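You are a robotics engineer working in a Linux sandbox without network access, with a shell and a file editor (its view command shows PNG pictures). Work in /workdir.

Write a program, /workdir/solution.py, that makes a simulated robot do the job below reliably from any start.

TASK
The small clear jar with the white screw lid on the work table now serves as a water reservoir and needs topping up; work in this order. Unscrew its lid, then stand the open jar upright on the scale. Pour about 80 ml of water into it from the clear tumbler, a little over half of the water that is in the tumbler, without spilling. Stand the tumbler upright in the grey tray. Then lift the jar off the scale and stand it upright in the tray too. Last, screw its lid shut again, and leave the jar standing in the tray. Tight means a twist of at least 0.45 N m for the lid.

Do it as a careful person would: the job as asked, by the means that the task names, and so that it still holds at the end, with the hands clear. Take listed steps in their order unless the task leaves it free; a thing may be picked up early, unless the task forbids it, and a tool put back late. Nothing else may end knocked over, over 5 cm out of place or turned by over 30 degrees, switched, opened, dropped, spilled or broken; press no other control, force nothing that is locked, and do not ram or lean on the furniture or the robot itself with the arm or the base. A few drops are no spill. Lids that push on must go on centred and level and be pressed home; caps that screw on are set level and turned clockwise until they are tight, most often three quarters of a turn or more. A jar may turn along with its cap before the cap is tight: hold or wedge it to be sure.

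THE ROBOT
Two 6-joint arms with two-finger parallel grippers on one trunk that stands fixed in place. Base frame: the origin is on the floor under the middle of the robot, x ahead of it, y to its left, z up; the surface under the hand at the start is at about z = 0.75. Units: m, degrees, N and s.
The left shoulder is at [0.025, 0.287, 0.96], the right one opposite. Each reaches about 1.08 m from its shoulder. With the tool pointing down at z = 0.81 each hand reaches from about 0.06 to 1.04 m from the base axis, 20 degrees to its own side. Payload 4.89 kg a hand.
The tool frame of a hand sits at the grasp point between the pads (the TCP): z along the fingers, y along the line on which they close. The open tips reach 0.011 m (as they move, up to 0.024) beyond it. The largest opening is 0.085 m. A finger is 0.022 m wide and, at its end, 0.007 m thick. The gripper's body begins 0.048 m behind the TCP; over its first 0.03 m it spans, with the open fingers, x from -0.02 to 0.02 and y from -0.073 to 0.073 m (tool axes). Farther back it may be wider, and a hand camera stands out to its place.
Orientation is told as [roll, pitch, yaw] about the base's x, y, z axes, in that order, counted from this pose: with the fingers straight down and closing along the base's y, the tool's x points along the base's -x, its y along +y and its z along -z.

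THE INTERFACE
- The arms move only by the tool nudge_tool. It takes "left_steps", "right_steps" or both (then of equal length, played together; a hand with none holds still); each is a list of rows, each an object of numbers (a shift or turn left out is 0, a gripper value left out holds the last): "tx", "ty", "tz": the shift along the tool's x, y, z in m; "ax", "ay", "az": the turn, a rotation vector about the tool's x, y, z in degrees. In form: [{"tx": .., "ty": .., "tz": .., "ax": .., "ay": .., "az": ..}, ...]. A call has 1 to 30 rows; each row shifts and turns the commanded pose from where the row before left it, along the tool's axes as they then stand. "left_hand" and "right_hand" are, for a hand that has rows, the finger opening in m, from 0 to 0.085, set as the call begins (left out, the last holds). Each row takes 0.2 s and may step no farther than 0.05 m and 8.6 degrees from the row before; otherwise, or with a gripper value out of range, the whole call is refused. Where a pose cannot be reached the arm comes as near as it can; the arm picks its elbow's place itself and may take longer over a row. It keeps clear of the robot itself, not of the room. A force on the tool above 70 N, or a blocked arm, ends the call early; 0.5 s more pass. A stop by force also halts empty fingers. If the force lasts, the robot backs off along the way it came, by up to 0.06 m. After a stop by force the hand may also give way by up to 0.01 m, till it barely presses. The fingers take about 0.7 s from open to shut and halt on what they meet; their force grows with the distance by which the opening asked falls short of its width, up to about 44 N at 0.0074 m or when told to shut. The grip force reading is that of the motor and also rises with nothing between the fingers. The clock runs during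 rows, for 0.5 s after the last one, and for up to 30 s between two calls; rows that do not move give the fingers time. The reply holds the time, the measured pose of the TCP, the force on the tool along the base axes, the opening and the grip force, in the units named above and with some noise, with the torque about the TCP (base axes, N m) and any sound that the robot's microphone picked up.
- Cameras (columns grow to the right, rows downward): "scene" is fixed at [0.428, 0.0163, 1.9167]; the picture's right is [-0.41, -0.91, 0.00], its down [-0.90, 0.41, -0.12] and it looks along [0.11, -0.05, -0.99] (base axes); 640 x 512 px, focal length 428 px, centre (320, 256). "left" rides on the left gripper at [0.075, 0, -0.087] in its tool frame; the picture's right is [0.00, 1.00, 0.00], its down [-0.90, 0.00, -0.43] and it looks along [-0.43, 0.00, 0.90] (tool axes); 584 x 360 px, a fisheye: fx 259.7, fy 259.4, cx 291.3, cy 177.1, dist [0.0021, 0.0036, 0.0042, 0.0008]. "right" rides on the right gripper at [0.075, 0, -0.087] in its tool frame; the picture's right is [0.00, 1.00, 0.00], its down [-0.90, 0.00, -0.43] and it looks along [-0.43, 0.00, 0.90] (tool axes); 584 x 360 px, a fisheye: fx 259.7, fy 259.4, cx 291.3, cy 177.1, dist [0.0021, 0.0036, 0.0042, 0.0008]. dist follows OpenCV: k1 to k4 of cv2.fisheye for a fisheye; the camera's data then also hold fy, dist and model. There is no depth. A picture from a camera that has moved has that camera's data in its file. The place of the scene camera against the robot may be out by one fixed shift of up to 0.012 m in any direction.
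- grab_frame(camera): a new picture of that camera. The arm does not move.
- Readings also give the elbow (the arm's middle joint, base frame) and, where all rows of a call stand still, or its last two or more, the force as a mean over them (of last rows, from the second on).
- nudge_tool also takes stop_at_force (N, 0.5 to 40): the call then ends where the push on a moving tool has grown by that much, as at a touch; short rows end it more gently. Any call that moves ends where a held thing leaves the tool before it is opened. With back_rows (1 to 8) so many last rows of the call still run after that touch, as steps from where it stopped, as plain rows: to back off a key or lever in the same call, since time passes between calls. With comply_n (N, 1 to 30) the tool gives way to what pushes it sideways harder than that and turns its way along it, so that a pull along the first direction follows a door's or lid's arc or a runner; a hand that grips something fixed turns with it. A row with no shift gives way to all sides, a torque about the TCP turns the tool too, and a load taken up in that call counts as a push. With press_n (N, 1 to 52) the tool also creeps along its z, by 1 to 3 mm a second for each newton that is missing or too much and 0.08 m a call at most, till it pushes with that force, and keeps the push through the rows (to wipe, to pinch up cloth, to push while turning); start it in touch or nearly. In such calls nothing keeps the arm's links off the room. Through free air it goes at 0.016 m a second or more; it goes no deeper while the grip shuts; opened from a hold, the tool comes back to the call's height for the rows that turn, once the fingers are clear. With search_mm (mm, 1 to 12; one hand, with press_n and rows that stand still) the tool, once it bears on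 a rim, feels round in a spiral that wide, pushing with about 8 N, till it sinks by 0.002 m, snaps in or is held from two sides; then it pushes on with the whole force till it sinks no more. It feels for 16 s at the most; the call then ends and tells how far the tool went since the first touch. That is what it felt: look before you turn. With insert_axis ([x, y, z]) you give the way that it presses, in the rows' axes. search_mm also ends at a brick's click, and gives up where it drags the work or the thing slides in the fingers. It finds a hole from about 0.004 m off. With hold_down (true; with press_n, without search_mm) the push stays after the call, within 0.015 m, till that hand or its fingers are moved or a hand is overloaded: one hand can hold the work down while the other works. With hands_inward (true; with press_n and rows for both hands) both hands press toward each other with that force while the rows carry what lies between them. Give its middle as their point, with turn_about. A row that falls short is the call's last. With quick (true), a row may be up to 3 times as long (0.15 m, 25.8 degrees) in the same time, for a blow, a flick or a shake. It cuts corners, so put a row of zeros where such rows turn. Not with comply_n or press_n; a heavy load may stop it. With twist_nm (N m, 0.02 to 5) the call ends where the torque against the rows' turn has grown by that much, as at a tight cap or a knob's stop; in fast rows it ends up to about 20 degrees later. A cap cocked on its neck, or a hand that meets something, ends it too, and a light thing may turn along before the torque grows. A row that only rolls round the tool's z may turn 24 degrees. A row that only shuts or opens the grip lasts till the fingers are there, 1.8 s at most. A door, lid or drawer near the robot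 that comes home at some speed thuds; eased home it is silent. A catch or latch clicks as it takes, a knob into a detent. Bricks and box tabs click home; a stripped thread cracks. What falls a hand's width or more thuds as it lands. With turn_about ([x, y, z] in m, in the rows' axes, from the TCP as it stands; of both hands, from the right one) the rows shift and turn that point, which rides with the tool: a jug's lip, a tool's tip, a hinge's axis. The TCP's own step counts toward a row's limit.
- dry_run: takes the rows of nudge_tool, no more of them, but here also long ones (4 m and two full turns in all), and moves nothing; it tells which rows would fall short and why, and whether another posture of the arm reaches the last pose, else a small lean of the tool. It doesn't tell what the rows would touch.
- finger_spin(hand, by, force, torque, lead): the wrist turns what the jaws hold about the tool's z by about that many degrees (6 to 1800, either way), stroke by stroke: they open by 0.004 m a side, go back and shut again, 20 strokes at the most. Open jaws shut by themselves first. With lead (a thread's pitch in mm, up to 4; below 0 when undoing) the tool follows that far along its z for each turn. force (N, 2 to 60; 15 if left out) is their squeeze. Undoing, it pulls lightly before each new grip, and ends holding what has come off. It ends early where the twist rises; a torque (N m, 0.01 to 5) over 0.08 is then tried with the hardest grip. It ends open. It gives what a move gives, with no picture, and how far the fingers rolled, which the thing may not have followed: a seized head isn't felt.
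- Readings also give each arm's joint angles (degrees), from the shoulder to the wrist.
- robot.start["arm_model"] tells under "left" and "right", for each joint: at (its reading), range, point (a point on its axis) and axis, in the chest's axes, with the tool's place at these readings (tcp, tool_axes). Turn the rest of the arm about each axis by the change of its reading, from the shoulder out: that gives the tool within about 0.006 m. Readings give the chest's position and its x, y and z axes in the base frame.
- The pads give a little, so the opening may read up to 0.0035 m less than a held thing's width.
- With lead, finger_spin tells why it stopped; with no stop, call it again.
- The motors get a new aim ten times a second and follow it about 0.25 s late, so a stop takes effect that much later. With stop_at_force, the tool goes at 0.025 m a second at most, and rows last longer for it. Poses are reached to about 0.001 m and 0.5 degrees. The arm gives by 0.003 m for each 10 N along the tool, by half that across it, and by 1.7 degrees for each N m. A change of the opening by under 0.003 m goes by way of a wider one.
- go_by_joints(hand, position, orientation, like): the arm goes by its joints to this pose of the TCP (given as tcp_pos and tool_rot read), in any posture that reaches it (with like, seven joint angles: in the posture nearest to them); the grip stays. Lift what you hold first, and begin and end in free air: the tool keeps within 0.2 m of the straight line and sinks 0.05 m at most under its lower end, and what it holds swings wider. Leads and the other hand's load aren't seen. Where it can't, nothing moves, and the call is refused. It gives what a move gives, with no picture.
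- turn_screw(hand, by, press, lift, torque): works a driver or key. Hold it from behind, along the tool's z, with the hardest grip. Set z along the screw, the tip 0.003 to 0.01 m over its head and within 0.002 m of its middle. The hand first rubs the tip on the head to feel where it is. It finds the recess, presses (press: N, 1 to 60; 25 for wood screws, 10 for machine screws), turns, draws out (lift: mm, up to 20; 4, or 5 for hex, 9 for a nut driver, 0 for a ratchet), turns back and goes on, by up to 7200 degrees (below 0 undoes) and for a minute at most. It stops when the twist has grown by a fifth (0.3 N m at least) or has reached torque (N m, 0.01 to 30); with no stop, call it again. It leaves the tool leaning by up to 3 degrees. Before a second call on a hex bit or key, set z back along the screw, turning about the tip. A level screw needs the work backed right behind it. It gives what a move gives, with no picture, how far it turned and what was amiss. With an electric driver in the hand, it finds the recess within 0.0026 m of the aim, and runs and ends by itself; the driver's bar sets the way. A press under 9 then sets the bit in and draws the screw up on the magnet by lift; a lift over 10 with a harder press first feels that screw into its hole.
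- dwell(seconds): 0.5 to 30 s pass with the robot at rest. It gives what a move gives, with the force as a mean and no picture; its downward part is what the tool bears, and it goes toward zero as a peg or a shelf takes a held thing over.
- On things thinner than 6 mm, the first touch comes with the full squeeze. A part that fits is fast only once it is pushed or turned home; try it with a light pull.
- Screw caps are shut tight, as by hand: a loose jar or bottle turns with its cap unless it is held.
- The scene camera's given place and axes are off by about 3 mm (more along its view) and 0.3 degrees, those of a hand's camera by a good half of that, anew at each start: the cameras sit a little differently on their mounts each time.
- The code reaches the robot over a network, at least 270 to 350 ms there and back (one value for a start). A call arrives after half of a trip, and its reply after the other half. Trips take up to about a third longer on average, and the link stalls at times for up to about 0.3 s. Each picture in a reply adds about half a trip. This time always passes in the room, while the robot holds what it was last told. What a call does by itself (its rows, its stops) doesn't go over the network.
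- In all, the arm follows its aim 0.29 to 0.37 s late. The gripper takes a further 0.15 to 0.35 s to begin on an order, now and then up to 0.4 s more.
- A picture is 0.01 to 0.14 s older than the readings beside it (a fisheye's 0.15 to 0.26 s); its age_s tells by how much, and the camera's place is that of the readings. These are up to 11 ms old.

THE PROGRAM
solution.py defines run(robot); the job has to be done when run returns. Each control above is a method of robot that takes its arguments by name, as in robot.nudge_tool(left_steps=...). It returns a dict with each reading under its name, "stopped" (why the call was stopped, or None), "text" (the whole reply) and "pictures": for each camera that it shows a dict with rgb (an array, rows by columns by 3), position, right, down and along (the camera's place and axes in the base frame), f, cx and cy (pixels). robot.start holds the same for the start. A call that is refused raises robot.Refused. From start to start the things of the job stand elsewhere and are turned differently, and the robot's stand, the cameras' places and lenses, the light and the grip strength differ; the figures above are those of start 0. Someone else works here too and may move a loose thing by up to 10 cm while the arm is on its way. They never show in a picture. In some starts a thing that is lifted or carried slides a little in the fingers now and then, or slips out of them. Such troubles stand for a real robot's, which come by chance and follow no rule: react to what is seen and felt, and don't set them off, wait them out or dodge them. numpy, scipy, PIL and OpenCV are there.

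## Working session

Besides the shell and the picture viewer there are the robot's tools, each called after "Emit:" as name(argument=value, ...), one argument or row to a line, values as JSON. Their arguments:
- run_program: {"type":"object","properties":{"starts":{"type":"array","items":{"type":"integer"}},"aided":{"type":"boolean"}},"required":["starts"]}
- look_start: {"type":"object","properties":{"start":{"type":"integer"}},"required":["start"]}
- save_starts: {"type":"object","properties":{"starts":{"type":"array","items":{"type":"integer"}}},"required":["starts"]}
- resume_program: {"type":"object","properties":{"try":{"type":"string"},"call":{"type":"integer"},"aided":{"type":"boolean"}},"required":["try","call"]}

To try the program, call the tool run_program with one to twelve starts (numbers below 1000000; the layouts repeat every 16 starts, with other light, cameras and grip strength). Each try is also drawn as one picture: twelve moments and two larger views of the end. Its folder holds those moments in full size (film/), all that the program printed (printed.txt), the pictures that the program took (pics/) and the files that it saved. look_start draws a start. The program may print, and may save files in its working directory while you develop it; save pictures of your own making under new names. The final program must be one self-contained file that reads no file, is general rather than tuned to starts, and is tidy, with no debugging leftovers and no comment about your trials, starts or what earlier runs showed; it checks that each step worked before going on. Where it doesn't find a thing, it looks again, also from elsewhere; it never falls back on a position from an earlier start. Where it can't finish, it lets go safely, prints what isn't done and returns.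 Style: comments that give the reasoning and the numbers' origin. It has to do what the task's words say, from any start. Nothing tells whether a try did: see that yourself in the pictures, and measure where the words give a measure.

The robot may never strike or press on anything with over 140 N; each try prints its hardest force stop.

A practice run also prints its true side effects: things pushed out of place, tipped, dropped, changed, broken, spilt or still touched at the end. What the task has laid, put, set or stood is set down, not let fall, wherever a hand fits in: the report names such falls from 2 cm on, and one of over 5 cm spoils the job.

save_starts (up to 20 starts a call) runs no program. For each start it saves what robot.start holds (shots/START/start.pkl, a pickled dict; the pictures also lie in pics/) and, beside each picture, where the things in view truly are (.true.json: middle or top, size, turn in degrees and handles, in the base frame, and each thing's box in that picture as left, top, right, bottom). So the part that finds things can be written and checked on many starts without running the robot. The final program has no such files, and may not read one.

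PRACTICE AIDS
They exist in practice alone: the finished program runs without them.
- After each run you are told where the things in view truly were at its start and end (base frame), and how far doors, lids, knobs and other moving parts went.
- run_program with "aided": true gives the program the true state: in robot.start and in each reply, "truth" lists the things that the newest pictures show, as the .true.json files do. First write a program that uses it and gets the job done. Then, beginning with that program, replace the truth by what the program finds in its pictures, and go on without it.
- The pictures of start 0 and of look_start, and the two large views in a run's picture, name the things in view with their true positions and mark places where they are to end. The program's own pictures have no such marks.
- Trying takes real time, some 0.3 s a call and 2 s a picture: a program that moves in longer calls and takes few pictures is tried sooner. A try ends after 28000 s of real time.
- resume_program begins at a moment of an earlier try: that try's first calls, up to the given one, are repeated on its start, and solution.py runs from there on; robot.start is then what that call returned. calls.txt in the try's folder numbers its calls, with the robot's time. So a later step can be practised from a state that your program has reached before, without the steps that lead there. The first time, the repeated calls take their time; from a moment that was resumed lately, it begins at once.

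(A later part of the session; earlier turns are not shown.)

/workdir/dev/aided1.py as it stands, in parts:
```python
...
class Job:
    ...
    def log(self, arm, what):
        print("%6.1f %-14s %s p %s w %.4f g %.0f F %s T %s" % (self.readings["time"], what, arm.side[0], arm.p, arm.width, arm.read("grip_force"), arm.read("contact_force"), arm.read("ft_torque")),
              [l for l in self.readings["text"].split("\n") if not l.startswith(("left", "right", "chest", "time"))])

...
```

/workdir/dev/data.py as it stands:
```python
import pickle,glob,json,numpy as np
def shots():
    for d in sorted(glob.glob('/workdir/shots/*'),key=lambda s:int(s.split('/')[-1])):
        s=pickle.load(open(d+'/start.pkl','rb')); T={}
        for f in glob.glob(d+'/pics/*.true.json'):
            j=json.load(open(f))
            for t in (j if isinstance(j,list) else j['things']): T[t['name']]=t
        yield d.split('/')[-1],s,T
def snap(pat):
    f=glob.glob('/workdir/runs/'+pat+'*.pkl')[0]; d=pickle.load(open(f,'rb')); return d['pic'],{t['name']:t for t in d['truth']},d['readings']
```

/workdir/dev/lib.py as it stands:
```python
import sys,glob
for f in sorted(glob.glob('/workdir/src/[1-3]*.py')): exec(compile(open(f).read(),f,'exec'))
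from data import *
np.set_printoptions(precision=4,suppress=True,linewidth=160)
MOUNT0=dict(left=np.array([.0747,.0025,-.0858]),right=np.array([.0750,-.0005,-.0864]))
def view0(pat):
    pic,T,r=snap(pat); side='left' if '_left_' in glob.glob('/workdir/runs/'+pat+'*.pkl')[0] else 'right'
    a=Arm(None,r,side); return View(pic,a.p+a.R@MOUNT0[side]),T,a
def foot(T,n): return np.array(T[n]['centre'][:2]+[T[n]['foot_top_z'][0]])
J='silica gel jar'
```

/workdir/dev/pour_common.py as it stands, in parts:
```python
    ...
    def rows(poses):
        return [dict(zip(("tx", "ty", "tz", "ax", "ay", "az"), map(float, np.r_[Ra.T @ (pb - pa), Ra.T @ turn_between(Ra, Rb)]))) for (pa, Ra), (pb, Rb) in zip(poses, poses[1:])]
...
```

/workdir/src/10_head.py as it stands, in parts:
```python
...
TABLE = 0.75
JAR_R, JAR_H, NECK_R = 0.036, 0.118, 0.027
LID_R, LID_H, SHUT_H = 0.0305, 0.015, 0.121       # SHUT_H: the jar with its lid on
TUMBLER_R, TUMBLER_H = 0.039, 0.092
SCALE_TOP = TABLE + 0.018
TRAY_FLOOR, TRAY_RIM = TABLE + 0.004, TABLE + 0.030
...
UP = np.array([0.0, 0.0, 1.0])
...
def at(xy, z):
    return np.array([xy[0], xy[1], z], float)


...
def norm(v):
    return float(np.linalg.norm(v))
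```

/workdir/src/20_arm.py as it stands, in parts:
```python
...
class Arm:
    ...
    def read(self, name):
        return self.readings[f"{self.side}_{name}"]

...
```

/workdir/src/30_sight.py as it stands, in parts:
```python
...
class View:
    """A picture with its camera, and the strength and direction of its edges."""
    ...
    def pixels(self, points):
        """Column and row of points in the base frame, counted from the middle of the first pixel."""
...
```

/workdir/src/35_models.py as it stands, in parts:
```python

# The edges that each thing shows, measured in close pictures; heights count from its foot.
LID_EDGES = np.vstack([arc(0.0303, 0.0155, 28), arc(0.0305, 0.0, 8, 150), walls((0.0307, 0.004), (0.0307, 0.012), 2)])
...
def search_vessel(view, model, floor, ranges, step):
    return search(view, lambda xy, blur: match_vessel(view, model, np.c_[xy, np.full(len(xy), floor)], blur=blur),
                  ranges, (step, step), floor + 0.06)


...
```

```bash
cd /workdir; cat > dev/e2.py <<'E'
from lib import *
tiles=[]
def crop(v,c,label):
    u,w=v.pixels(at(c,TABLE+.06)); s=v.picture['f']/norm(at(c,TABLE+.06)-v.eye)*.18/150
    M=np.array([[s,0,u-75*s],[0,s,w-75*s]]); im=cv2.warpAffine(v.picture['rgb'][...,::-1].copy(),M,(150,150),flags=cv2.INTER_CUBIC|cv2.WARP_INVERSE_MAP)
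    cv2.putText(im,label,(2,12),0,.4,(0,0,255)); return im
for n,s,T in shots():
    if int(n)%3: continue
    row=[]
    for name,m in ((J,SHUT_JAR_EDGES),('tumbler',TUMBLER_EDGES)):
      for cam in ('scene','left','right'):
        v=View(s['pictures'][cam]); c=np.array(T[name]['centre'][:2])
        F=search_vessel(v,m,TABLE,[(.32,.8),(-.55,.38)],.005); bad=[f for f in F if norm(f[1][:2]-c)>=.025][0]
        row+=[crop(v,c,n+cam),crop(v,bad[1],'F %.2f'%bad[0])]
    tiles.append(np.hstack(row))
cv2.imwrite('m0.png',np.vstack(tiles))
E
cd dev; time python3 e2.py
```

```text
real	1m18.752s
user	1m7.270s
sys	0m8.676s
```

View /workdir/dev/m0.png

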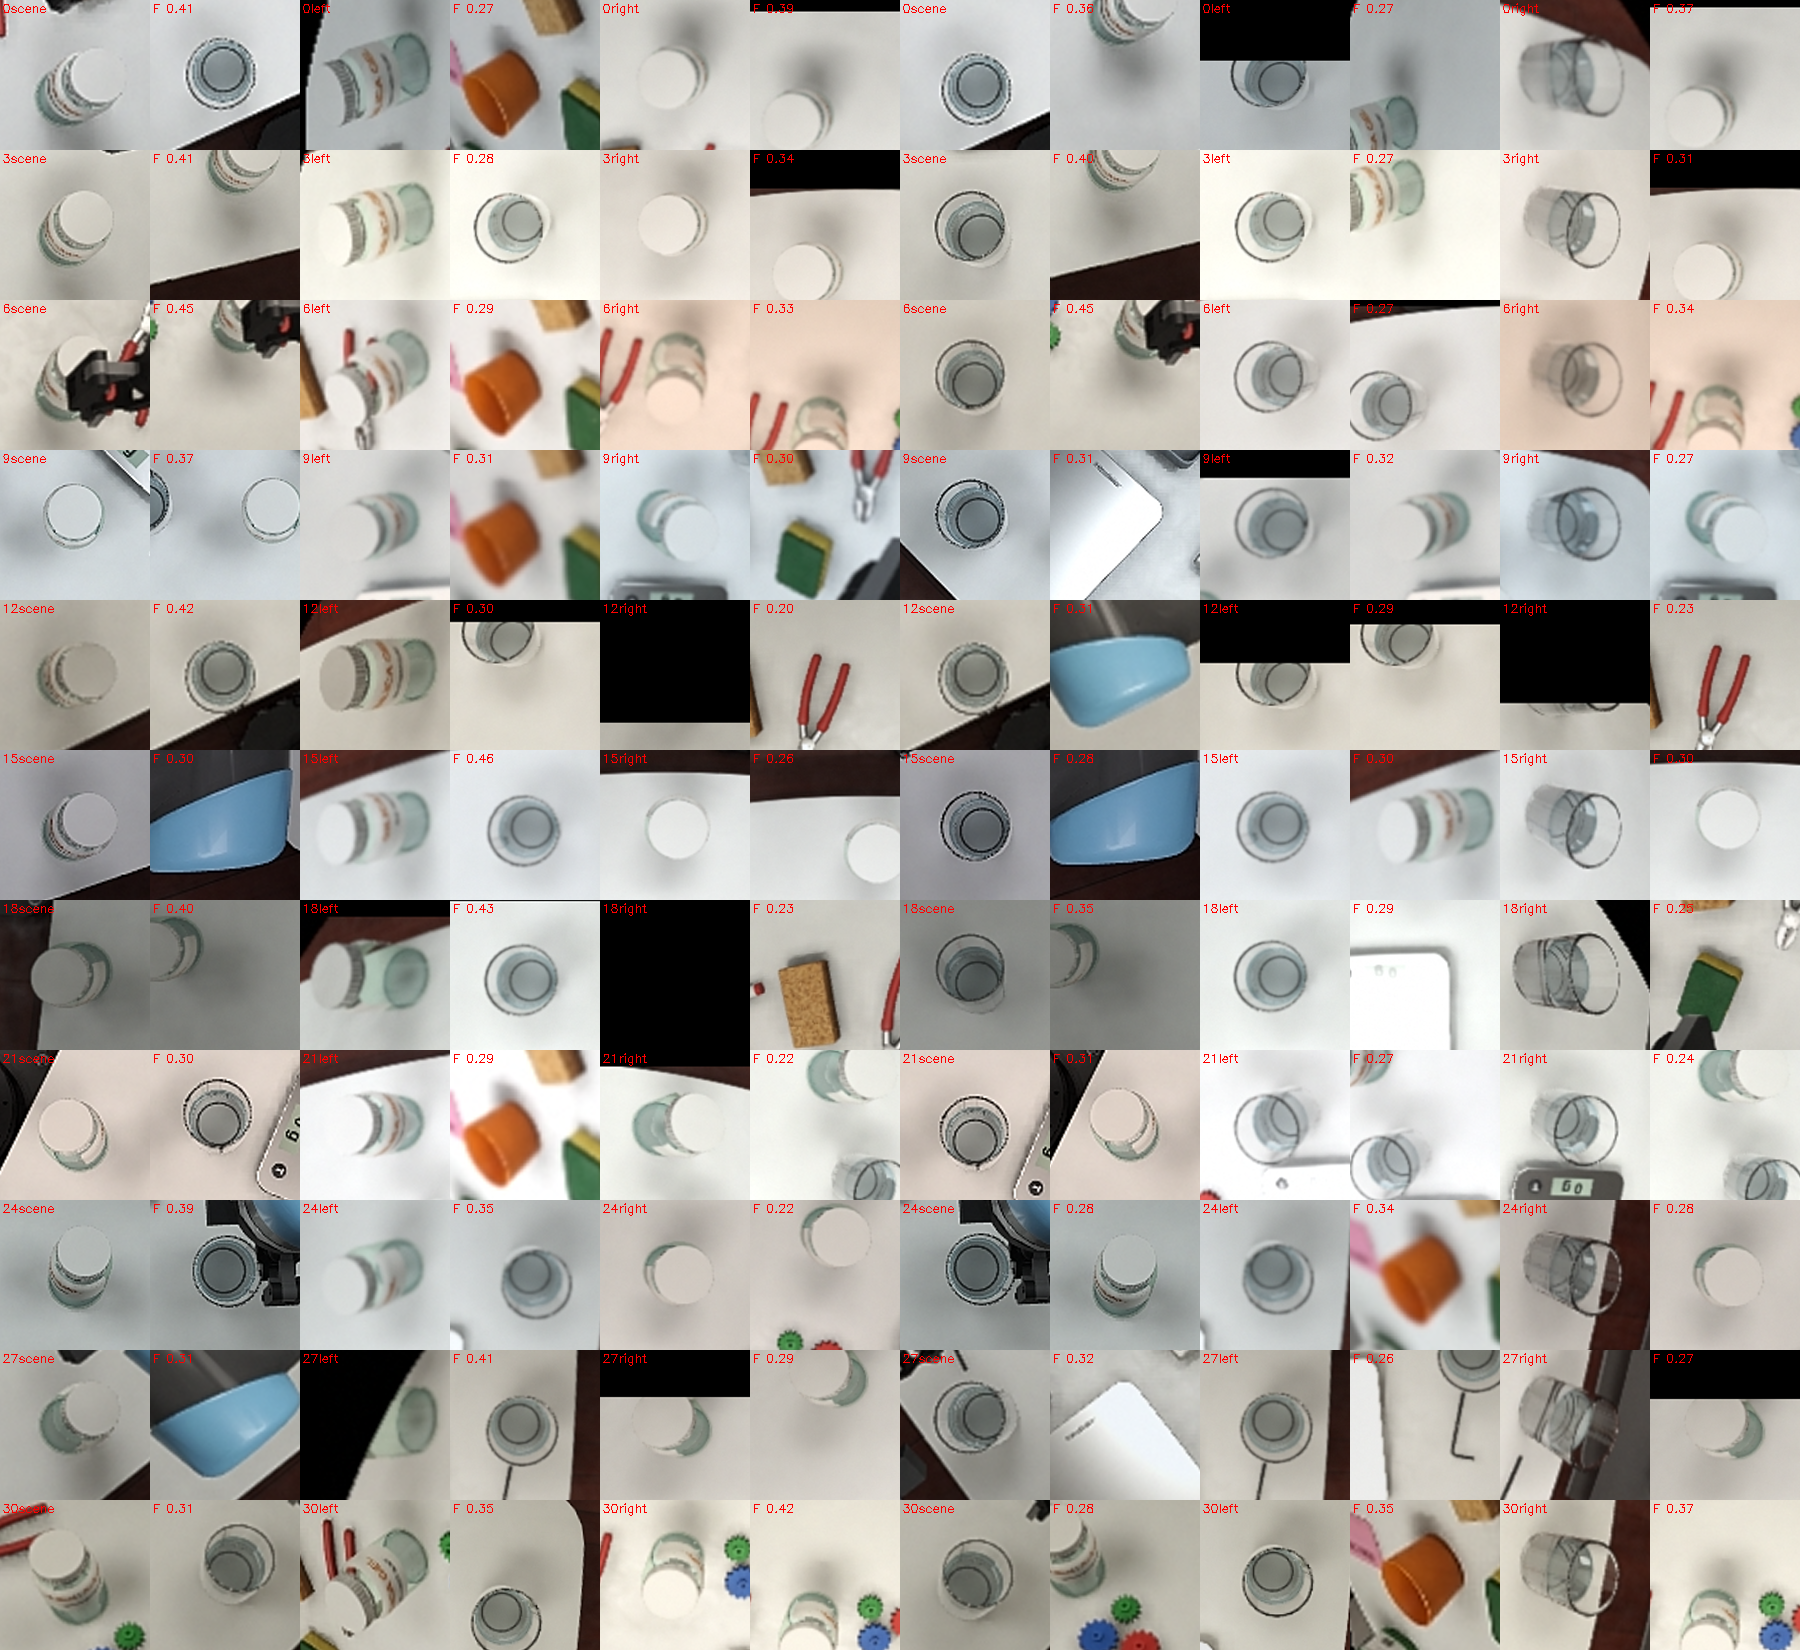

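```bash
cd /workdir; cat > src/30_sight.py <<'E'

# ----------------------------------------------------------------------------------------------------------------
# Sight. The things are clear or white on a white table, so they are found by their outlines: a model's edges are
# projected into the picture, and the pose wins at which the picture has edges that run the same way.
# ----------------------------------------------------------------------------------------------------------------

def blurred(image, sigma):
    return cv2.GaussianBlur(image, (0, 0), sigma)


class View:
    """A picture with its camera, and maps of its edges and tones."""

    def __init__(self, picture, eye=None):
        self.picture = picture
        self.axes = np.array([picture[k] for k in ("right", "down", "along")], float)
        self.eye = np.array(picture["position"] if eye is None else eye, float)
        # On a log scale an edge counts the same in light and in shade; the 30 keeps the grain of dark parts down.
        image = blurred(np.log(picture["rgb"].astype(np.float32) + 30), 0.7)
        grey = image.mean(2)
        table = grey > np.percentile(grey, 90) - 0.3
        # Taking off a wider blur leaves the sharp edges and drops the soft shadows.
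        sharp = image - blurred(image, 4.0)
        gx, gy = (cv2.Sobel(sharp, cv2.CV_32F, a, 1 - a) / 8 for a in (1, 0))
        energy = (gx * gx + gy * gy).sum(2)
        floor = 3 * np.median(energy[table]) + 2e-5
        # The direction is kept as a doubled angle, so that light-on-dark and dark-on-light count alike, and each
        # edge is scaled to the strongest one next to it, so that a faint one counts as much as a bold one.
        scale = cv2.dilate(energy, np.ones((5, 5))) + floor
        tint = image - np.median(image[table], 0)
        pale = np.clip((0.3 - np.ptp(tint, axis=2)) / 0.1, 0, 1) * np.clip((tint.mean(2) + 0.8) / 0.2, 0, 1)
        dark_line = cv2.morphologyEx(grey, cv2.MORPH_BLACKHAT, np.ones((9, 9)))
        self.maps = {"edges": np.dstack([(gx * gx - gy * gy).sum(2), 2 * (gx * gy).sum(2)]) / scale[..., None],
                     "blank": pale / (1 + energy / (floor + 2e-4)),
                     "dark line": cv2.dilate(np.clip(dark_line / 0.15, 0, 1), np.ones((3, 3)))}
        self.softened = {}

    def pixels(self, points):
        """Column and row of points in the base frame, counted from the middle of the first pixel."""
        c = self.picture
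        x, y, z = np.moveaxis((points - self.eye) @ self.axes.T, -1, 0)
        if c.get("model") == "fisheye":
            r = np.hypot(x, y) + 1e-9
            angle = np.minimum(np.arctan2(r, z), 1.5)
            gain = angle * np.polyval(np.r_[c["dist"][::-1], 1], angle * angle) / r
        else:
            gain = 1 / z
        return c["cx"] - 0.5 + c["f"] * gain * x, c["cy"] - 0.5 + c.get("fy", c["f"]) * gain * y

    def sample(self, name, u, v, blur):
        if (name, blur) not in self.softened:
            self.softened[name, blur] = blurred(np.float32(self.maps[name]), blur)
        return cv2.remap(self.softened[name, blur], np.float32(u), np.float32(v), cv2.INTER_LINEAR)

    def agreement(self, points, tangents, thickness, blur):
        """For each model point, about -1 to 1: how well an edge in the picture runs along its tangent. A point in
        the middle of a rod looks for the edge at the rod's side."""
        u, v = self.pixels(points)
        u2, v2 = self.pixels(points + 0.001 * tangents)
        length = np.hypot(u2 - u, v2 - v) + 1e-9
        nx, ny = (v2 - v) / length, (u - u2) / length
        aside = thickness * self.picture["f"] / np.linalg.norm(points - self.eye, axis=-1)
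        edges = self.sample("edges", u + aside * nx, v + aside * ny, blur) * np.hypot(1, blur / 1.1)
        return edges[..., 0] * (nx * nx - ny * ny) + edges[..., 1] * 2 * nx * ny


def arc(radius, height, count, span=360.0, thickness=0.0):
    """Part of a level circle on a vessel, its middle facing the camera.
    Rows: radius, height, angle, side (0 here), thickness."""
    angles = np.radians(span) * ((np.arange(count) + 0.5) / count - 0.5)
    return np.array([[radius, height, a, 0, thickness] for a in angles])


def walls(low, high, count):
    """The two silhouette lines of a vessel (side 1 and -1), between two (radius, height)."""
    return np.array([[r, h, 0, side, 0] for r, h in np.linspace(low, high, count) for side in (1, -1)])


class Round:
    """A round thing: its size, its edges, and places at which it shows a certain tone."""

    def __init__(self, name, radius, height, edges, tone=None, tone_at=np.zeros((0, 5))):
        self.name, self.radius, self.height = name, radius, height
        self.rows, self.count, self.tone = np.vstack(edges + [tone_at]), sum(map(len, edges)), tone

    def rate(self, view, feet, blur, axes=UP):
        """How well it fits the picture, for many places of its foot: about 0.4 at the right one, under 0.2 else."""
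        radius, height, angle, side, thickness = self.rows.T
        axes = np.broadcast_to(axes, feet.shape)
        toward = view.eye - feet
        toward -= axes * (toward * axes).sum(1, keepdims=True)
        distance = np.linalg.norm(toward, axis=1, keepdims=True) + 1e-9
        u, w, axes = (toward / distance)[:, None], np.cross(axes, toward / distance)[:, None], axes[:, None]
        angle = (angle + side * np.arccos(np.minimum(radius / distance, 1)))[..., None]
        points = feet[:, None] + radius[:, None] * (np.cos(angle) * u + np.sin(angle) * w) + height[:, None] * axes
        tangents = np.where(side[:, None] == 0, np.cos(angle) * w - np.sin(angle) * u, axes)
        n = self.count
        score = view.agreement(points[:, :n], tangents[:, :n], thickness[:n], blur).mean(1)
        return score * view.sample(self.tone, *view.pixels(points[:, n:]), blur).mean(1) if self.tone else score

    def search(self, view, floor, ranges, step):
        return search(view, lambda xy, blur: self.rate(view, np.c_[xy, np.full(len(xy), floor)], blur),
                      ranges, (step, step), floor + self.height / 2)


def line(a, b, count):
    """Points on a straight edge. Rows: the point and its tangent."""
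    a, b = np.array(a, float), np.array(b, float)
    return np.c_[np.linspace(a, b, count), np.tile((b - a) / norm(b - a), (count, 1))]


def rectangle(half_x, half_y, z, count, x=0.0):
    """The four sides of a level rectangle, without its rounded corners."""
    a, b = 0.8 * half_x, 0.8 * half_y
    return np.vstack([side for s in (1, -1) for side in (line([x + s * half_x, -b, z], [x + s * half_x, b, z], count),
                                                         line([x - a, s * half_y, z], [x + a, s * half_y, z], count))])


class Flat:
    """A low thing with straight edges, whose pose is (x, y, yaw)."""

    def __init__(self, name, edges):
        self.name, self.rows = name, np.vstack(edges)

    def rate(self, view, poses, blur):
        c, s = np.cos(np.radians(poses[:, 2:])), np.sin(np.radians(poses[:, 2:]))
        points, tangents = (np.stack([c * x - s * y, s * x + c * y, z + 0 * c], -1)
                            for x, y, z in (self.rows.T[:3], self.rows.T[3:]))
        points[..., :2] += poses[:, None, :2]
        return view.agreement(points, tangents, 0.0, blur).mean(1)

    def search(self, view, ranges, step=0.012):
        """A step in yaw moves the edges, 0.1 m from the middle, about as far as a step in place."""
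        return search(view, lambda poses, blur: self.rate(view, poses, blur), ranges, (step, step, 600 * step), TABLE)


def grid(*ticks):
    return np.stack(np.meshgrid(*ticks, indexing="ij"), -1).reshape(-1, len(ticks))


def climb(score, start, steps, halvings=5):
    """Go uphill from start over a star of neighbours, halving the steps at each top. Gives the score and the top."""
    star = grid(*[[0, -1, 1]] * len(start)) * steps
    for _ in range(halvings):
        for _ in range(8):
            scores = score(start + star)
            start = start + star[scores.argmax()]
            if scores.argmax() == 0:
                break
        star = star / 2
    return float(scores.max()), start


def search(view, score, ranges, steps, height, keep=8):
    """Try a grid of poses, climb from its best peaks, and give them as (score, pose), the best first.
    score(poses, blur) rates poses; the blur is matched to the grid's step, so that no peak falls through."""
    ticks = [np.arange(low, high + step / 2, step) for (low, high), step in zip(ranges, steps)]
    poses = grid(*ticks)
    pixels_a_step = steps[0] * view.picture["f"] / norm(at(poses.mean(0), height) - view.eye)
    blur = float(np.clip(np.round(0.9 * pixels_a_step) / 2, 0.8, 4.0))
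    coarse = np.concatenate([score(part, blur) for part in np.array_split(poses, 1 + len(poses) // 2000)])
    cube = coarse.reshape([len(t) for t in ticks])
    peaks = np.flatnonzero(cube == ndimage.maximum_filter(cube, 3))
    found = []
    for pose in poses[peaks[np.argsort(-coarse[peaks])[:keep]]]:
        _, pose = climb(lambda p: score(p, blur), pose, np.array(steps) / 2, 2)
        found.append(climb(lambda p: score(p, 0.8), pose, np.array(steps) / 4, 4))
    return sorted(found, key=lambda f: -f[0])
E
cat > src/35_models.py <<'E'


# The edges that each thing shows, measured in close pictures; heights count from its foot.
LID_EDGES = np.vstack([arc(0.0303, 0.0155, 28), arc(0.0305, 0.0, 8, 150), walls((0.0307, 0.004), (0.0307, 0.012), 2)])
LID_TOP = np.vstack([arc(0.02, 0.0155, 8), arc(0.008, 0.0155, 4)])
ON_JAR = np.array([0, SHUT_H - LID_H, 0, 0, 0])
BODY_EDGES = [walls((0.0361, 0.012), (0.0361, 0.085), 7), arc(0.034, 0.004, 5, 140),
              arc(0.0362, 0.0505, 5, 140), arc(0.032, 0.0937, 4, 140)]                     # the label's two edges
BEAD_EDGES = [arc(0.029, 0.1034, 24, thickness=s * 0.00145) for s in (1, -1)]              # the ring under the thread
RIM_EDGES = [arc(0.0388, TUMBLER_H, 20, thickness=s * 0.0008) for s in (1, -1)]
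LID = Round("lid", LID_R, LID_H, [LID_EDGES], "blank", LID_TOP)
SHUT_JAR = Round("jar", JAR_R, SHUT_H, BODY_EDGES + [LID_EDGES + ON_JAR], "blank", LID_TOP + ON_JAR)
OPEN_JAR = Round("jar", JAR_R, JAR_H, BODY_EDGES + BEAD_EDGES)
TUMBLER = Round("tumbler", TUMBLER_R, TUMBLER_H, RIM_EDGES + [walls((0.0362, 0.008), (0.0394, 0.08), 7),
                arc(0.0363, 0.003, 6, 140)], "dark line", arc(0.0388, TUMBLER_H, 20))
# The scale's x runs from its display to its pan, the tray's x across it.
DISPLAY_X, DISPLAY_HALF, PAN_X = -0.086, (0.0125, 0.031), 0.018
SCALE = Flat("scale", [rectangle(0.109, 0.084, SCALE_TOP, 8), rectangle(*DISPLAY_HALF, SCALE_TOP, 2, DISPLAY_X)])
TRAY = Flat("tray", [rectangle(0.084, 0.129, TRAY_RIM, 7), rectangle(0.081, 0.126, TRAY_FLOOR, 4)])
E
cat > dev/e1.py <<'E'
from lib import *
import time
cams=sys.argv[2].split(','); R={c:[] for c in cams}
for n,s,T in shots():
    out=n.rjust(2)
    for cam in cams:
        v=View(s['pictures'][cam]); t0=time.time()
        what=sys.argv[1]; name=dict(jar=J,tum='tumbler',tray='print tray',scale='kitchen scale')[what]
        if name not in T: out+=' | -'.ljust(45); continue
        c=np.array((T[name].get('top') or T[name]['centre'])[:2])
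        if what in('jar','tum'):
            m=SHUT_JAR if what=='jar' else TUMBLER
            F=m.search(v,TABLE,[(.32,.8),(-.55,.38)],.005); tr=m.search(v,TABLE,[(c[0]-.01,c[0]+.01),(c[1]-.01,c[1]+.01)],.004)[0]
        else:
            m=TRAY if what=='tray' else SCALE; y=T[name]['yaw']+90
            F=m.search(v,[(.5,1.08),(-.3,.35),(-90,90) if what=='tray' else (-180,180)]); tr=m.search(v,[(c[0]-.01,c[0]+.01),(c[1]-.01,c[1]+.01),(y-3,y+3)],.004)[0]
        isg=lambda f: norm(f[1][:2]-c)<.025 and (len(f[1])<3 or abs(f[1][2]-y)<8)
        good=[f for f in F if isg(f)]; bad=[f for f in F if not isg(f)]
        out+=' | %s %.2f %.2f F %.2f e %3.0f %3.0f %s'%('ok ' if good and good[0][0]==F[0][0] else 'BAD',tr[0],good[0][0] if good else 0,bad[0][0] if bad else 0,*((tr[1][:2]-c)*1000),'' if len(tr[1])<3 else '%4.1f'%((good[0][1][2] if good else tr[1][2])-y))
    print(out,'%.1fs'%(time.time()-t0),flush=True)
E
cd dev; (python3 e1.py jar scene,left,right > e_jar.txt & python3 e1.py tum scene,left,right > e_tum.txt; wait); cat e_jar.txt e_tum.txt
```

```text
 0 | ok  0.22 0.22 F 0.14 e -15   1  | BAD 0.10 0.00 F 0.20 e   2  -2  | ok  0.36 0.36 F 0.12 e   1   0  1.2s
 1 | BAD 0.16 0.16 F 0.18 e   4   4  | BAD 0.00 0.00 F 0.19 e -10 -10  | ok  0.40 0.40 F 0.18 e   0  -2  1.2s
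 2 | ok  0.26 0.25 F 0.15 e  -3   8  | BAD 0.11 0.00 F 0.21 e   1  -0  | ok  0.20 0.20 F 0.12 e  -1  -1  1.3s
 3 | ok  0.29 0.29 F 0.15 e  -4   1  | BAD 0.16 0.16 F 0.20 e  -1   7  | ok  0.30 0.30 F 0.11 e  -1   1  1.4s
 4 | ok  0.19 0.19 F 0.15 e  12  -3  | BAD 0.18 0.18 F 0.22 e  -1  -4  | ok  0.29 0.29 F 0.11 e  -1  -1  1.2s
 5 | ok  0.22 0.22 F 0.16 e   4   2  | BAD 0.16 0.16 F 0.19 e   2   3  | ok  0.28 0.28 F 0.11 e  -2   2  1.2s
 6 | BAD 0.01 0.00 F 0.18 e  -3   5  | BAD 0.06 0.00 F 0.24 e   1   7  | ok  0.32 0.32 F 0.13 e   0   0  1.3s
 7 | ok  0.21 0.21 F 0.16 e   2 -12  | BAD 0.14 0.00 F 0.20 e  -4   3  | ok  0.34 0.34 F 0.15 e   1   1  1.3s
 8 | ok  0.31 0.31 F 0.12 e  -2 -13  | ok  0.25 0.25 F 0.18 e   1   0  | ok  0.38 0.38 F 0.15 e   0   1  1.3s
 9 | ok  0.26 0.26 F 0.12 e   5   8  | ok  0.28 0.28 F 0.19 e  -0   2  | ok  0.33 0.33 F 0.13 e  -3   0  1.2s
10 | ok  0.26 0.26 F 0.12 e   3   7  | ok  0.20 0.20 F 0.19 e  -0   2  | ok  0.21 0.21 F 0.13 e   2  -1  1.5s
11 | ok  0.28 0.28 F 0.14 e  -0   2  | BAD 0.19 0.19 F 0.24 e  -1 -11  | ok  0.31 0.31 F 0.11 e   0  -1  1.6s
12 | ok  0.21 0.21 F 0.12 e   1  -2  | BAD 0.17 0.17 F 0.20 e   0   9  | BAD 0.00 0.00 F 0.11 e -10 -10  1.5s
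13 | ok  0.27 0.27 F 0.11 e  -1  -4  | ok  0.26 0.26 F 0.22 e  -2  -1  | ok  0.37 0.37 F 0.15 e  -4   0  1.3s
14 | BAD 0.08 0.00 F 0.16 e  11 -13  | BAD 0.06 0.00 F 0.18 e  -0   4  | ok  0.33 0.28 F 0.10 e   0  -1  1.3s
15 | ok  0.25 0.25 F 0.13 e  -3  -3  | ok  0.26 0.26 F 0.21 e   1   2  | ok  0.31 0.31 F 0.14 e   6   6  1.7s
16 | ok  0.17 0.17 F 0.15 e  -4  -2  | BAD 0.20 0.20 F 0.21 e  -3   1  | ok  0.33 0.33 F 0.10 e  -3   0  1.4s
17 | ok  0.26 0.26 F 0.18 e   2  -4  | ok  0.27 0.27 F 0.22 e   3   7  | ok  0.37 0.37 F 0.16 e   4   1  1.4s
18 | ok  0.26 0.26 F 0.13 e  -4   1  | BAD 0.12 0.00 F 0.24 e   0  -2  | BAD 0.00 0.00 F 0.14 e -10 -10  1.4s
19 | ok  0.22 0.22 F 0.13 e  -7  -3  | BAD 0.17 0.17 F 0.21 e   2   7  | BAD 0.00 0.00 F 0.13 e -10 -10  1.9s
20 | ok  0.21 0.21 F 0.13 e   6  -0  | ok  0.21 0.21 F 0.21 e  -3   3  | ok  0.36 0.36 F 0.09 e  -3  -0  1.4s
21 | ok  0.26 0.26 F 0.12 e   4 -11  | ok  0.25 0.25 F 0.20 e  -3  -7  | ok  0.25 0.25 F 0.12 e  -3   7  1.3s
22 | ok  0.21 0.21 F 0.16 e  -6  -2  | BAD 0.11 0.00 F 0.16 e   1  -0  | ok  0.43 0.43 F 0.10 e  -1  -0  1.2s
23 | ok  0.21 0.21 F 0.14 e   7  -4  | BAD 0.12 0.00 F 0.20 e   2   8  | ok  0.38 0.38 F 0.13 e  -3  -0  1.3s
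24 | ok  0.26 0.26 F 0.15 e  -6  -9  | ok  0.29 0.29 F 0.21 e  -0   1  | ok  0.34 0.34 F 0.12 e  -3   1  1.3s
25 | ok  0.30 0.30 F 0.14 e  -7   5  | ok  0.26 0.25 F 0.19 e  -1   0  | ok  0.29 0.29 F 0.13 e   2  -0  1.2s
26 | ok  0.26 0.26 F 0.13 e   3   6  | ok  0.24 0.24 F 0.19 e  -0   0  | ok  0.21 0.21 F 0.10 e   2  -3  1.2s
27 | ok  0.20 0.20 F 0.11 e   4 -10  | BAD 0.00 0.00 F 0.21 e -10 -10  | ok  0.31 0.31 F 0.11 e  -0  -1  1.3s
28 | ok  0.18 0.18 F 0.16 e -10  -5  | ok  0.18 0.18 F 0.17 e   1 -12  | ok  0.30 0.30 F 0.13 e   3   1  1.4s
29 | ok  0.27 0.27 F 0.14 e   7   3  | ok  0.21 0.21 F 0.19 e  -2   4  | ok  0.35 0.35 F 0.10 e   0  -1  1.4s
30 | BAD 0.15 0.15 F 0.17 e   8  -1  | BAD 0.10 0.00 F 0.21 e  11 -12  | ok  0.30 0.30 F 0.12 e  -3  -2  1.4s
31 | BAD 0.08 0.00 F 0.14 e  -4  -7  | BAD 0.18 0.18 F 0.18 e  -1   2  | ok  0.40 0.40 F 0.12 e  -1   0  1.2s
 0 | ok  0.32 0.32 F 0.12 e -13   2  | BAD 0.17 0.17 F 0.21 e   1  -2  | ok  0.28 0.28 F 0.11 e   1   3  1.3s
 1 | ok  0.30 0.30 F 0.16 e   8   6  | ok  0.29 0.29 F 0.14 e  -1  -1  | ok  0.38 0.38 F 0.14 e   1  -2  1.2s
 2 | ok  0.38 0.38 F 0.13 e  -2   9  | ok  0.38 0.38 F 0.15 e  -1  -3  | ok  0.39 0.39 F 0.13 e  -2   1  1.3s
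 3 | ok  0.40 0.40 F 0.13 e  -6   1  | ok  0.39 0.39 F 0.16 e  -2   0  | ok  0.38 0.38 F 0.11 e   1   1  1.4s
 4 | ok  0.38 0.38 F 0.13 e   9  -3  | ok  0.44 0.44 F 0.13 e  -2  -2  | ok  0.37 0.37 F 0.13 e   1   0  1.5s
 5 | ok  0.35 0.35 F 0.15 e   4   2  | ok  0.44 0.45 F 0.16 e  -0   4  | ok  0.40 0.40 F 0.11 e  -1   2  1.3s
 6 | ok  0.38 0.38 F 0.13 e  -4   3  | ok  0.41 0.41 F 0.14 e   1   3  | ok  0.38 0.38 F 0.12 e  -2   2  1.2s
 7 | ok  0.35 0.35 F 0.15 e   4 -11  | BAD 0.20 0.20 F 0.26 e  -3   1  | ok  0.27 0.27 F 0.12 e   3   0  1.3s
 8 | ok  0.39 0.39 F 0.18 e  -0 -16  | ok  0.35 0.35 F 0.27 e   0   1  | ok  0.34 0.34 F 0.15 e  -0   3  1.3s
 9 | ok  0.35 0.35 F 0.14 e   7   9  | ok  0.39 0.39 F 0.13 e   1   2  | ok  0.44 0.44 F 0.12 e  -2  -1  1.4s
10 | ok  0.32 0.32 F 0.23 e   3   5  | ok  0.32 0.32 F 0.15 e   3   3  | ok  0.37 0.37 F 0.13 e   3  -1  1.2s
11 | ok  0.40 0.40 F 0.12 e   0   3  | ok  0.35 0.35 F 0.15 e  -1   1  | ok  0.21 0.21 F 0.14 e   4   8  1.2s
12 | ok  0.26 0.26 F 0.15 e  -2   0  | BAD 0.15 0.15 F 0.15 e  -0   3  | BAD 0.02 0.00 F 0.10 e   4  -1  1.4s
13 | ok  0.41 0.40 F 0.17 e   0  -4  | ok  0.44 0.44 F 0.12 e  -2  -2  | ok  0.38 0.39 F 0.11 e  -2  -0  1.3s
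14 | ok  0.33 0.33 F 0.14 e   7 -11  | BAD 0.23 0.23 F 0.25 e  -0  -2  | ok  0.29 0.29 F 0.14 e  -1   1  1.5s
15 | ok  0.32 0.32 F 0.13 e  -4  -3  | ok  0.37 0.37 F 0.16 e   1  -1  | ok  0.41 0.41 F 0.13 e   0   2  1.8s
16 | ok  0.37 0.37 F 0.15 e  -1   3  | BAD 0.13 0.13 F 0.16 e  -2  -0  | ok  0.32 0.32 F 0.13 e  -2  -1  1.4s
17 | ok  0.27 0.27 F 0.13 e   5   1  | ok  0.41 0.41 F 0.21 e   2   3  | ok  0.41 0.41 F 0.12 e   5  -1  1.3s
18 | ok  0.43 0.43 F 0.18 e  -2   0  | ok  0.42 0.42 F 0.14 e   0  -1  | ok  0.39 0.39 F 0.12 e  -1  -4  1.2s
19 | ok  0.29 0.29 F 0.17 e  -7  -3  | ok  0.22 0.22 F 0.16 e   3   1  | ok  0.23 0.23 F 0.13 e   5  -4  1.6s
20 | ok  0.40 0.40 F 0.14 e   7  -2  | ok  0.40 0.40 F 0.12 e  -2   1  | ok  0.44 0.44 F 0.15 e  -3   0  1.5s
21 | ok  0.36 0.36 F 0.17 e   3  -9  | ok  0.37 0.37 F 0.14 e  -3   1  | ok  0.40 0.40 F 0.14 e   0  -0  1.3s
22 | ok  0.38 0.38 F 0.14 e  -7  -1  | ok  0.40 0.40 F 0.16 e   0  -0  | ok  0.40 0.40 F 0.17 e  -2  -1  1.2s
23 | ok  0.33 0.33 F 0.10 e   9  -4  | BAD 0.24 0.24 F 0.28 e   4   2  | ok  0.29 0.29 F 0.15 e  -4  -2  1.1s
24 | ok  0.37 0.37 F 0.16 e  -4  -8  | ok  0.39 0.39 F 0.21 e   0  -1  | ok  0.34 0.34 F 0.14 e  -3   1  1.3s
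25 | ok  0.39 0.39 F 0.19 e  -7   6  | BAD 0.12 0.12 F 0.15 e   1  -1  | ok  0.42 0.42 F 0.11 e   2   2  1.1s
26 | ok  0.28 0.28 F 0.24 e   4   4  | ok  0.31 0.31 F 0.11 e   1   0  | ok  0.34 0.34 F 0.13 e   4  -2  1.3s
27 | ok  0.36 0.36 F 0.12 e   7  -8  | ok  0.33 0.33 F 0.13 e  -0  -1  | BAD 0.19 0.19 F 0.20 e  -1  -3  1.2s
28 | ok  0.21 0.21 F 0.16 e -10  -4  | ok  0.37 0.37 F 0.14 e   1   0  | ok  0.34 0.34 F 0.11 e   3   3  1.3s
29 | ok  0.35 0.35 F 0.16 e   7   2  | ok  0.32 0.32 F 0.13 e  -1   1  | ok  0.38 0.38 F 0.10 e   2  -1  1.2s
30 | ok  0.34 0.34 F 0.19 e   7   2  | ok  0.38 0.38 F 0.26 e   3   0  | ok  0.35 0.35 F 0.12 e  -3  -5  1.3s
31 | ok  0.36 0.36 F 0.13 e  -6  -5  | ok  0.40 0.40 F 0.13 e  -0   1  | ok  0.40 0.40 F 0.13 e  -0   1  1.2s
```

```bash
cd /workdir; python3 - <<'E'
s=open('src/30_sight.py').read()
a=s.index("        # Taking off a wider blur"); b=s.index("        tint =")
s=s[:a]+'''        gx, gy = (cv2.Sobel(image, cv2.CV_32F, a, 1 - a) / 8 for a in (1, 0))
        energy = (gx * gx + gy * gy).sum(2)
        floor = 3 * np.median(energy[table]) + 2e-5
        # The direction is kept as a doubled angle, so that light-on-dark and dark-on-light count alike. Each edge
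        # is scaled to the strongest one next to it, so that a faint one counts as much as a bold one, and to the
        # slope that is left after a wide blur, which puts down soft shadows.
        soft = (blurred(gx, 4.0) ** 2 + blurred(gy, 4.0) ** 2).sum(2)
        scale = cv2.dilate(energy, np.ones((5, 5))) + floor + 3 * soft
'''+s[b:]
s=s.replace("pale / (1 + energy / (floor + 2e-4))","pale / (1 + energy / (floor + 5e-4))")
s=s.replace("view.sample(self.tone, *view.pixels(points[:, n:]), blur)","view.sample(self.tone, *view.pixels(points[:, n:]), blur if blur > 1 else 0.4)")
open('src/30_sight.py','w').write(s)
E
cd dev; (python3 e1.py jar scene,left,right > e_jar.txt & python3 e1.py tum scene,left,right > e_tum.txt; wait); cat e_jar.txt;  grep BAD e_tum.txt; (python3 e1.py tray scene,left > e_tray.txt & python3 e1.py scale scene,right > e_scale.txt; wait); paste e_tray.txt e_scale.txt
```

```text
 0 | ok  0.28 0.28 F 0.17 e -15   2  | ok  0.26 0.26 F 0.21 e   2  -3  | ok  0.39 0.39 F 0.15 e   1   1  1.3s
 1 | ok  0.26 0.26 F 0.15 e   3   4  | BAD 0.00 0.00 F 0.15 e -10 -10  | ok  0.43 0.43 F 0.19 e   0  -2  1.3s
 2 | ok  0.32 0.32 F 0.16 e  -2   8  | ok  0.25 0.25 F 0.18 e   0  -1  | ok  0.27 0.27 F 0.21 e  -1  -1  1.3s
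 3 | ok  0.40 0.40 F 0.14 e  -4   2  | ok  0.29 0.29 F 0.18 e  -1   8  | ok  0.36 0.36 F 0.14 e  -1   1  1.2s
 4 | ok  0.35 0.35 F 0.11 e  12  -3  | ok  0.31 0.31 F 0.17 e  -2  -4  | ok  0.30 0.30 F 0.12 e  -0  -1  1.4s
 5 | ok  0.31 0.31 F 0.14 e   4   3  | ok  0.21 0.21 F 0.16 e   2   3  | ok  0.31 0.31 F 0.11 e  -2   2  1.4s
 6 | BAD 0.06 0.00 F 0.15 e  -4   4  | ok  0.26 0.26 F 0.21 e   1   6  | ok  0.38 0.38 F 0.14 e   0   1  1.2s
 7 | ok  0.34 0.34 F 0.15 e   2 -11  | ok  0.29 0.29 F 0.20 e  -4   3  | ok  0.41 0.41 F 0.18 e   1   0  1.2s
 8 | ok  0.44 0.44 F 0.17 e  -2 -13  | ok  0.37 0.37 F 0.17 e   0   1  | ok  0.42 0.42 F 0.12 e   0   0  1.4s
 9 | ok  0.34 0.34 F 0.15 e   5   8  | ok  0.32 0.32 F 0.17 e  -1   2  | ok  0.39 0.39 F 0.13 e  -3  -0  1.5s
10 | ok  0.41 0.41 F 0.17 e   3   6  | ok  0.30 0.30 F 0.16 e  -0   3  | ok  0.33 0.33 F 0.12 e   3  -1  1.4s
11 | ok  0.38 0.38 F 0.13 e  -0   3  | ok  0.25 0.25 F 0.19 e   1   7  | ok  0.32 0.32 F 0.12 e   0  -1  1.3s
12 | ok  0.29 0.29 F 0.15 e   1  -1  | ok  0.38 0.38 F 0.16 e   1  10  | BAD 0.00 0.00 F 0.10 e -10 -10  1.4s
13 | ok  0.41 0.41 F 0.16 e  -1  -4  | ok  0.38 0.38 F 0.17 e  -2  -0  | ok  0.37 0.37 F 0.14 e  -4   0  1.2s
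14 | BAD 0.19 0.19 F 0.20 e  11 -12  | ok  0.26 0.26 F 0.17 e  -1   4  | ok  0.41 0.41 F 0.11 e  -0  -1  1.3s
15 | ok  0.36 0.36 F 0.14 e  -3  -3  | ok  0.38 0.38 F 0.22 e   2   2  | ok  0.35 0.34 F 0.13 e   2   2  1.3s
16 | ok  0.26 0.26 F 0.15 e   2   0  | ok  0.31 0.31 F 0.19 e  -3   0  | ok  0.36 0.36 F 0.13 e  -3   1  1.3s
17 | ok  0.35 0.35 F 0.20 e   2  -3  | ok  0.36 0.36 F 0.21 e   3   8  | ok  0.41 0.41 F 0.15 e   4   1  1.2s
18 | ok  0.41 0.41 F 0.18 e  -4   1  | ok  0.34 0.33 F 0.23 e   1  -2  | BAD 0.00 0.00 F 0.13 e -10 -10  1.4s
19 | ok  0.30 0.30 F 0.11 e  -7  -2  | ok  0.36 0.36 F 0.19 e   2   8  | BAD 0.00 0.00 F 0.12 e -10 -10  1.4s
20 | ok  0.34 0.34 F 0.13 e   6  -0  | ok  0.32 0.32 F 0.16 e  -3   3  | ok  0.42 0.42 F 0.14 e  -2  -0  1.4s
21 | ok  0.39 0.39 F 0.15 e   4 -11  | ok  0.31 0.31 F 0.16 e  -1   3  | ok  0.28 0.28 F 0.13 e   1   0  1.4s
22 | ok  0.38 0.38 F 0.11 e  -6  -2  | ok  0.28 0.28 F 0.15 e   1   0  | ok  0.49 0.49 F 0.13 e  -1  -0  1.2s
23 | ok  0.30 0.30 F 0.15 e   7  -4  | ok  0.26 0.26 F 0.22 e   2   8  | ok  0.45 0.45 F 0.14 e  -3  -0  1.5s
24 | ok  0.36 0.36 F 0.21 e  -6  -8  | ok  0.40 0.40 F 0.19 e  -0   1  | ok  0.40 0.40 F 0.11 e  -3  -0  1.3s
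25 | ok  0.40 0.40 F 0.17 e  -7   5  | ok  0.32 0.32 F 0.17 e  -1   1  | ok  0.35 0.35 F 0.12 e   2  -0  1.4s
26 | ok  0.44 0.44 F 0.16 e   3   5  | ok  0.30 0.30 F 0.15 e  -0   0  | ok  0.34 0.34 F 0.11 e   2  -3  1.3s
27 | ok  0.24 0.24 F 0.18 e   4 -10  | BAD 0.00 0.00 F 0.19 e -10 -10  | ok  0.32 0.32 F 0.16 e  -0  -1  1.4s
28 | ok  0.26 0.26 F 0.16 e  -9  -5  | ok  0.29 0.29 F 0.15 e   1   3  | ok  0.35 0.35 F 0.14 e   2   1  1.3s
29 | ok  0.39 0.39 F 0.20 e   7   3  | ok  0.31 0.31 F 0.15 e  -2   5  | ok  0.39 0.40 F 0.14 e   0  -1  1.2s
30 | ok  0.30 0.30 F 0.14 e   8  -1  | ok  0.24 0.24 F 0.15 e   3   5  | ok  0.37 0.37 F 0.09 e  -4  -2  1.2s
31 | ok  0.33 0.33 F 0.15 e  -6  -7  | ok  0.32 0.32 F 0.18 e  -1   3  | ok  0.47 0.47 F 0.17 e  -1   0  1.3s
 7 | ok  0.38 0.38 F 0.15 e   4 -12  | BAD 0.20 0.19 F 0.26 e  -2   2  | ok  0.28 0.28 F 0.12 e   2  -0  1.4s
12 | ok  0.29 0.29 F 0.14 e  -8   1  | ok  0.15 0.15 F 0.13 e   1   5  | BAD 0.02 0.00 F 0.10 e   3  -0  1.4s
23 | ok  0.33 0.33 F 0.12 e   9  -4  | BAD 0.23 0.23 F 0.27 e   5   3  | ok  0.29 0.29 F 0.13 e  -3  -3  1.2s
25 | ok  0.40 0.40 F 0.19 e  -7   5  | BAD 0.12 0.12 F 0.14 e   1  -1  | ok  0.41 0.41 F 0.10 e   3  -1  1.2s
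27 | ok  0.39 0.39 F 0.11 e   6  -8  | ok  0.33 0.33 F 0.13 e  -1  -1  | BAD 0.18 0.18 F 0.22 e  -1  -3  1.3s
 0 | ok  0.51 0.51 F 0.34 e -14   1 -0.6 | ok  0.51 0.51 F 0.35 e   1  -1 -0.2 1.6s	 0 | ok  0.41 0.41 F 0.33 e -14   4  0.2 | ok  0.58 0.58 F 0.49 e   1   4  0.4 3.0s
 1 | ok  0.51 0.51 F 0.27 e  12   4 -0.4 | BAD 0.37 0.37 F 0.45 e  -4   4  0.7 1.6s	 1 | -                                          | -                                          0.0s
 2 | ok  0.46 0.46 F 0.34 e  -3   7 -0.2 | ok  0.55 0.55 F 0.41 e  -5   4  0.0 1.6s	 2 | -                                          | -                                          0.0s
 3 | ok  0.42 0.42 F 0.29 e  -4   5  0.3 | ok  0.55 0.54 F 0.27 e  -7   1  0.5 1.6s	 3 | -                                          | -                                          0.0s
 4 | ok  0.54 0.54 F 0.36 e  12   0  0.8 | ok  0.46 0.46 F 0.35 e  -3  -3  1.0 1.7s	 4 | -                                          | -                                          0.0s
 5 | ok  0.43 0.43 F 0.29 e   6   3 -0.2 | ok  0.49 0.49 F 0.42 e  -5   2  0.5 1.7s	 5 | ok  0.51 0.51 F 0.43 e   4   4 -0.2 | ok  0.46 0.45 F 0.26 e   1   3  0.4 3.5s
 6 | ok  0.60 0.60 F 0.41 e  -6   1 -0.2 | ok  0.56 0.56 F 0.38 e  -4   6  0.2 1.7s	 6 | -                                          | -                                          0.0s
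 7 | ok  0.29 0.29 F 0.28 e   5 -12 -1.3 | ok  0.53 0.53 F 0.35 e  -8   1  0.0 1.8s	 7 | -                                          | -                                          0.0s
 8 | BAD 0.44 0.00 F 0.46 e -14 -16  0.2 | BAD 0.49 0.00 F 0.49 e   2   2  0.9 1.6s	 8 | ok  0.39 0.39 F 0.31 e  -2 -14 -0.2 | ok  0.52 0.52 F 0.41 e   1   6  0.4 3.4s
 9 | ok  0.52 0.52 F 0.35 e  11   9  0.4 | BAD 0.36 0.37 F 0.43 e  -3  -5  0.6 1.6s	 9 | -                                          | -                                          0.0s
10 | ok  0.50 0.50 F 0.30 e   3   7  1.1 | ok  0.53 0.53 F 0.34 e  -2   2 -0.4 2.0s	10 | -                                          | -                                          0.0s
11 | ok  0.48 0.48 F 0.33 e   1   2  0.3 | ok  0.54 0.54 F 0.34 e  -4   5  0.1 1.8s	11 | -                                          | -                                          0.0s
12 | ok  0.48 0.48 F 0.35 e   3   3 -0.4 | ok  0.54 0.54 F 0.33 e  -6   4  0.5 1.9s	12 | ok  0.43 0.43 F 0.39 e  -1   4  0.4 | ok  0.58 0.58 F 0.48 e   0   0 -0.5 3.0s
13 | BAD 0.46 0.00 F 0.46 e   2  -2  0.3 | BAD 0.38 0.00 F 0.38 e  -7   3  0.9 1.9s	13 | ok  0.42 0.42 F 0.36 e   0  -2  0.7 | ok  0.42 0.42 F 0.32 e  -4  -1 -0.7 2.8s
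14 | ok  0.51 0.51 F 0.38 e   8 -10  0.7 | ok  0.50 0.50 F 0.42 e  -3   2 -0.7 1.7s	14 | ok  0.47 0.47 F 0.41 e   9  -9  0.2 | ok  0.43 0.43 F 0.31 e  -1   3  0.4 3.0s
15 | ok  0.50 0.50 F 0.28 e  -3  -2  0.5 | ok  0.53 0.53 F 0.39 e  -1   3  0.9 1.8s	15 | ok  0.41 0.41 F 0.35 e  -4  -0  0.4 | ok  0.38 0.38 F 0.30 e  -1   4  0.2 3.4s
16 | ok  0.51 0.51 F 0.43 e   1   1 -0.2 | ok  0.52 0.51 F 0.41 e  -6   1  0.3 1.9s	16 | ok  0.46 0.46 F 0.41 e   3   3 -0.2 | ok  0.56 0.56 F 0.47 e  -3  -0 -0.2 3.1s
17 | ok  0.49 0.49 F 0.39 e   9   1  0.2 | ok  0.52 0.52 F 0.38 e  -3   4 -0.4 2.0s	17 | ok  0.51 0.51 F 0.43 e   5  -0  0.2 | ok  0.41 0.41 F 0.32 e   2  -1  0.4 3.2s
18 | ok  0.50 0.49 F 0.35 e  -3  -1 -1.1 | ok  0.57 0.57 F 0.36 e   1  -0  0.5 1.8s	18 | ok  0.49 0.49 F 0.41 e  -2   1 -0.2 | ok  0.56 0.56 F 0.47 e  -1  -3  0.2 3.6s
19 | ok  0.35 0.35 F 0.25 e  -9   0  0.1 | ok  0.48 0.48 F 0.30 e  -1   0  0.3 1.8s	19 | ok  0.37 0.37 F 0.33 e  -7  -0  0.2 | ok  0.50 0.50 F 0.43 e   1  -5 -0.2 3.1s
20 | ok  0.57 0.57 F 0.32 e   7   1  0.5 | ok  0.48 0.48 F 0.35 e  -7   2 -0.1 1.9s	20 | ok  0.51 0.51 F 0.43 e   5   1  0.7 | ok  0.42 0.42 F 0.34 e  -3   0 -0.0 3.4s
21 | ok  0.48 0.48 F 0.30 e   6  -7  0.2 | ok  0.54 0.54 F 0.31 e  -4   4  0.2 1.9s	21 | -                                          | -                                          0.0s
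22 | ok  0.51 0.51 F 0.32 e  -6  -1  0.2 | ok  0.52 0.52 F 0.32 e  -2  -1  0.0 1.7s	22 | -                                          | -                                          0.0s
23 | ok  0.45 0.45 F 0.32 e   9  -5  0.0 | ok  0.54 0.54 F 0.33 e  -5   3  0.0 1.9s	23 | -                                          | -                                          0.0s
24 | BAD 0.47 0.00 F 0.47 e  -4  -7 -0.2 | BAD 0.51 0.00 F 0.51 e  -4   2  0.8 1.7s	24 | -                                          | -                                          0.0s
25 | ok  0.56 0.56 F 0.30 e  -0   5  0.1 | BAD 0.34 0.35 F 0.41 e  -5  -2 -0.8 1.8s	25 | -                                          | -                                          0.0s
26 | ok  0.53 0.53 F 0.29 e   0   4  0.2 | ok  0.49 0.49 F 0.31 e  -0   1 -0.4 1.6s	26 | -                                          | -                                          0.0s
27 | ok  0.48 0.48 F 0.37 e   8  -9  0.8 | ok  0.55 0.55 F 0.41 e  -4  -1  0.6 1.8s	27 | ok  0.45 0.45 F 0.39 e   7  -7  0.2 | ok  0.46 0.46 F 0.35 e  -1  -1  0.4 3.3s
28 | ok  0.53 0.53 F 0.29 e  -3  -1 -0.2 | ok  0.52 0.52 F 0.31 e  -1   1  0.2 1.8s	28 | -                                          | -                                          0.0s
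29 | BAD 0.49 0.00 F 0.49 e  11   1  0.4 | BAD 0.52 0.00 F 0.52 e  -5   1  0.5 1.9s	29 | -                                          | -                                          0.0s
30 | ok  0.47 0.46 F 0.28 e  14   5  0.0 | ok  0.55 0.54 F 0.33 e   1   3  0.2 1.8s	30 | ok  0.51 0.51 F 0.43 e   7   2  0.4 | ok  0.46 0.46 F 0.37 e  -3  -1  0.4 3.2s
31 | ok  0.40 0.40 F 0.33 e  -4  -2  0.2 | ok  0.55 0.55 F 0.36 e  -3   1 -0.2 1.8s	31 | -                                          | -                                          0.0s
```

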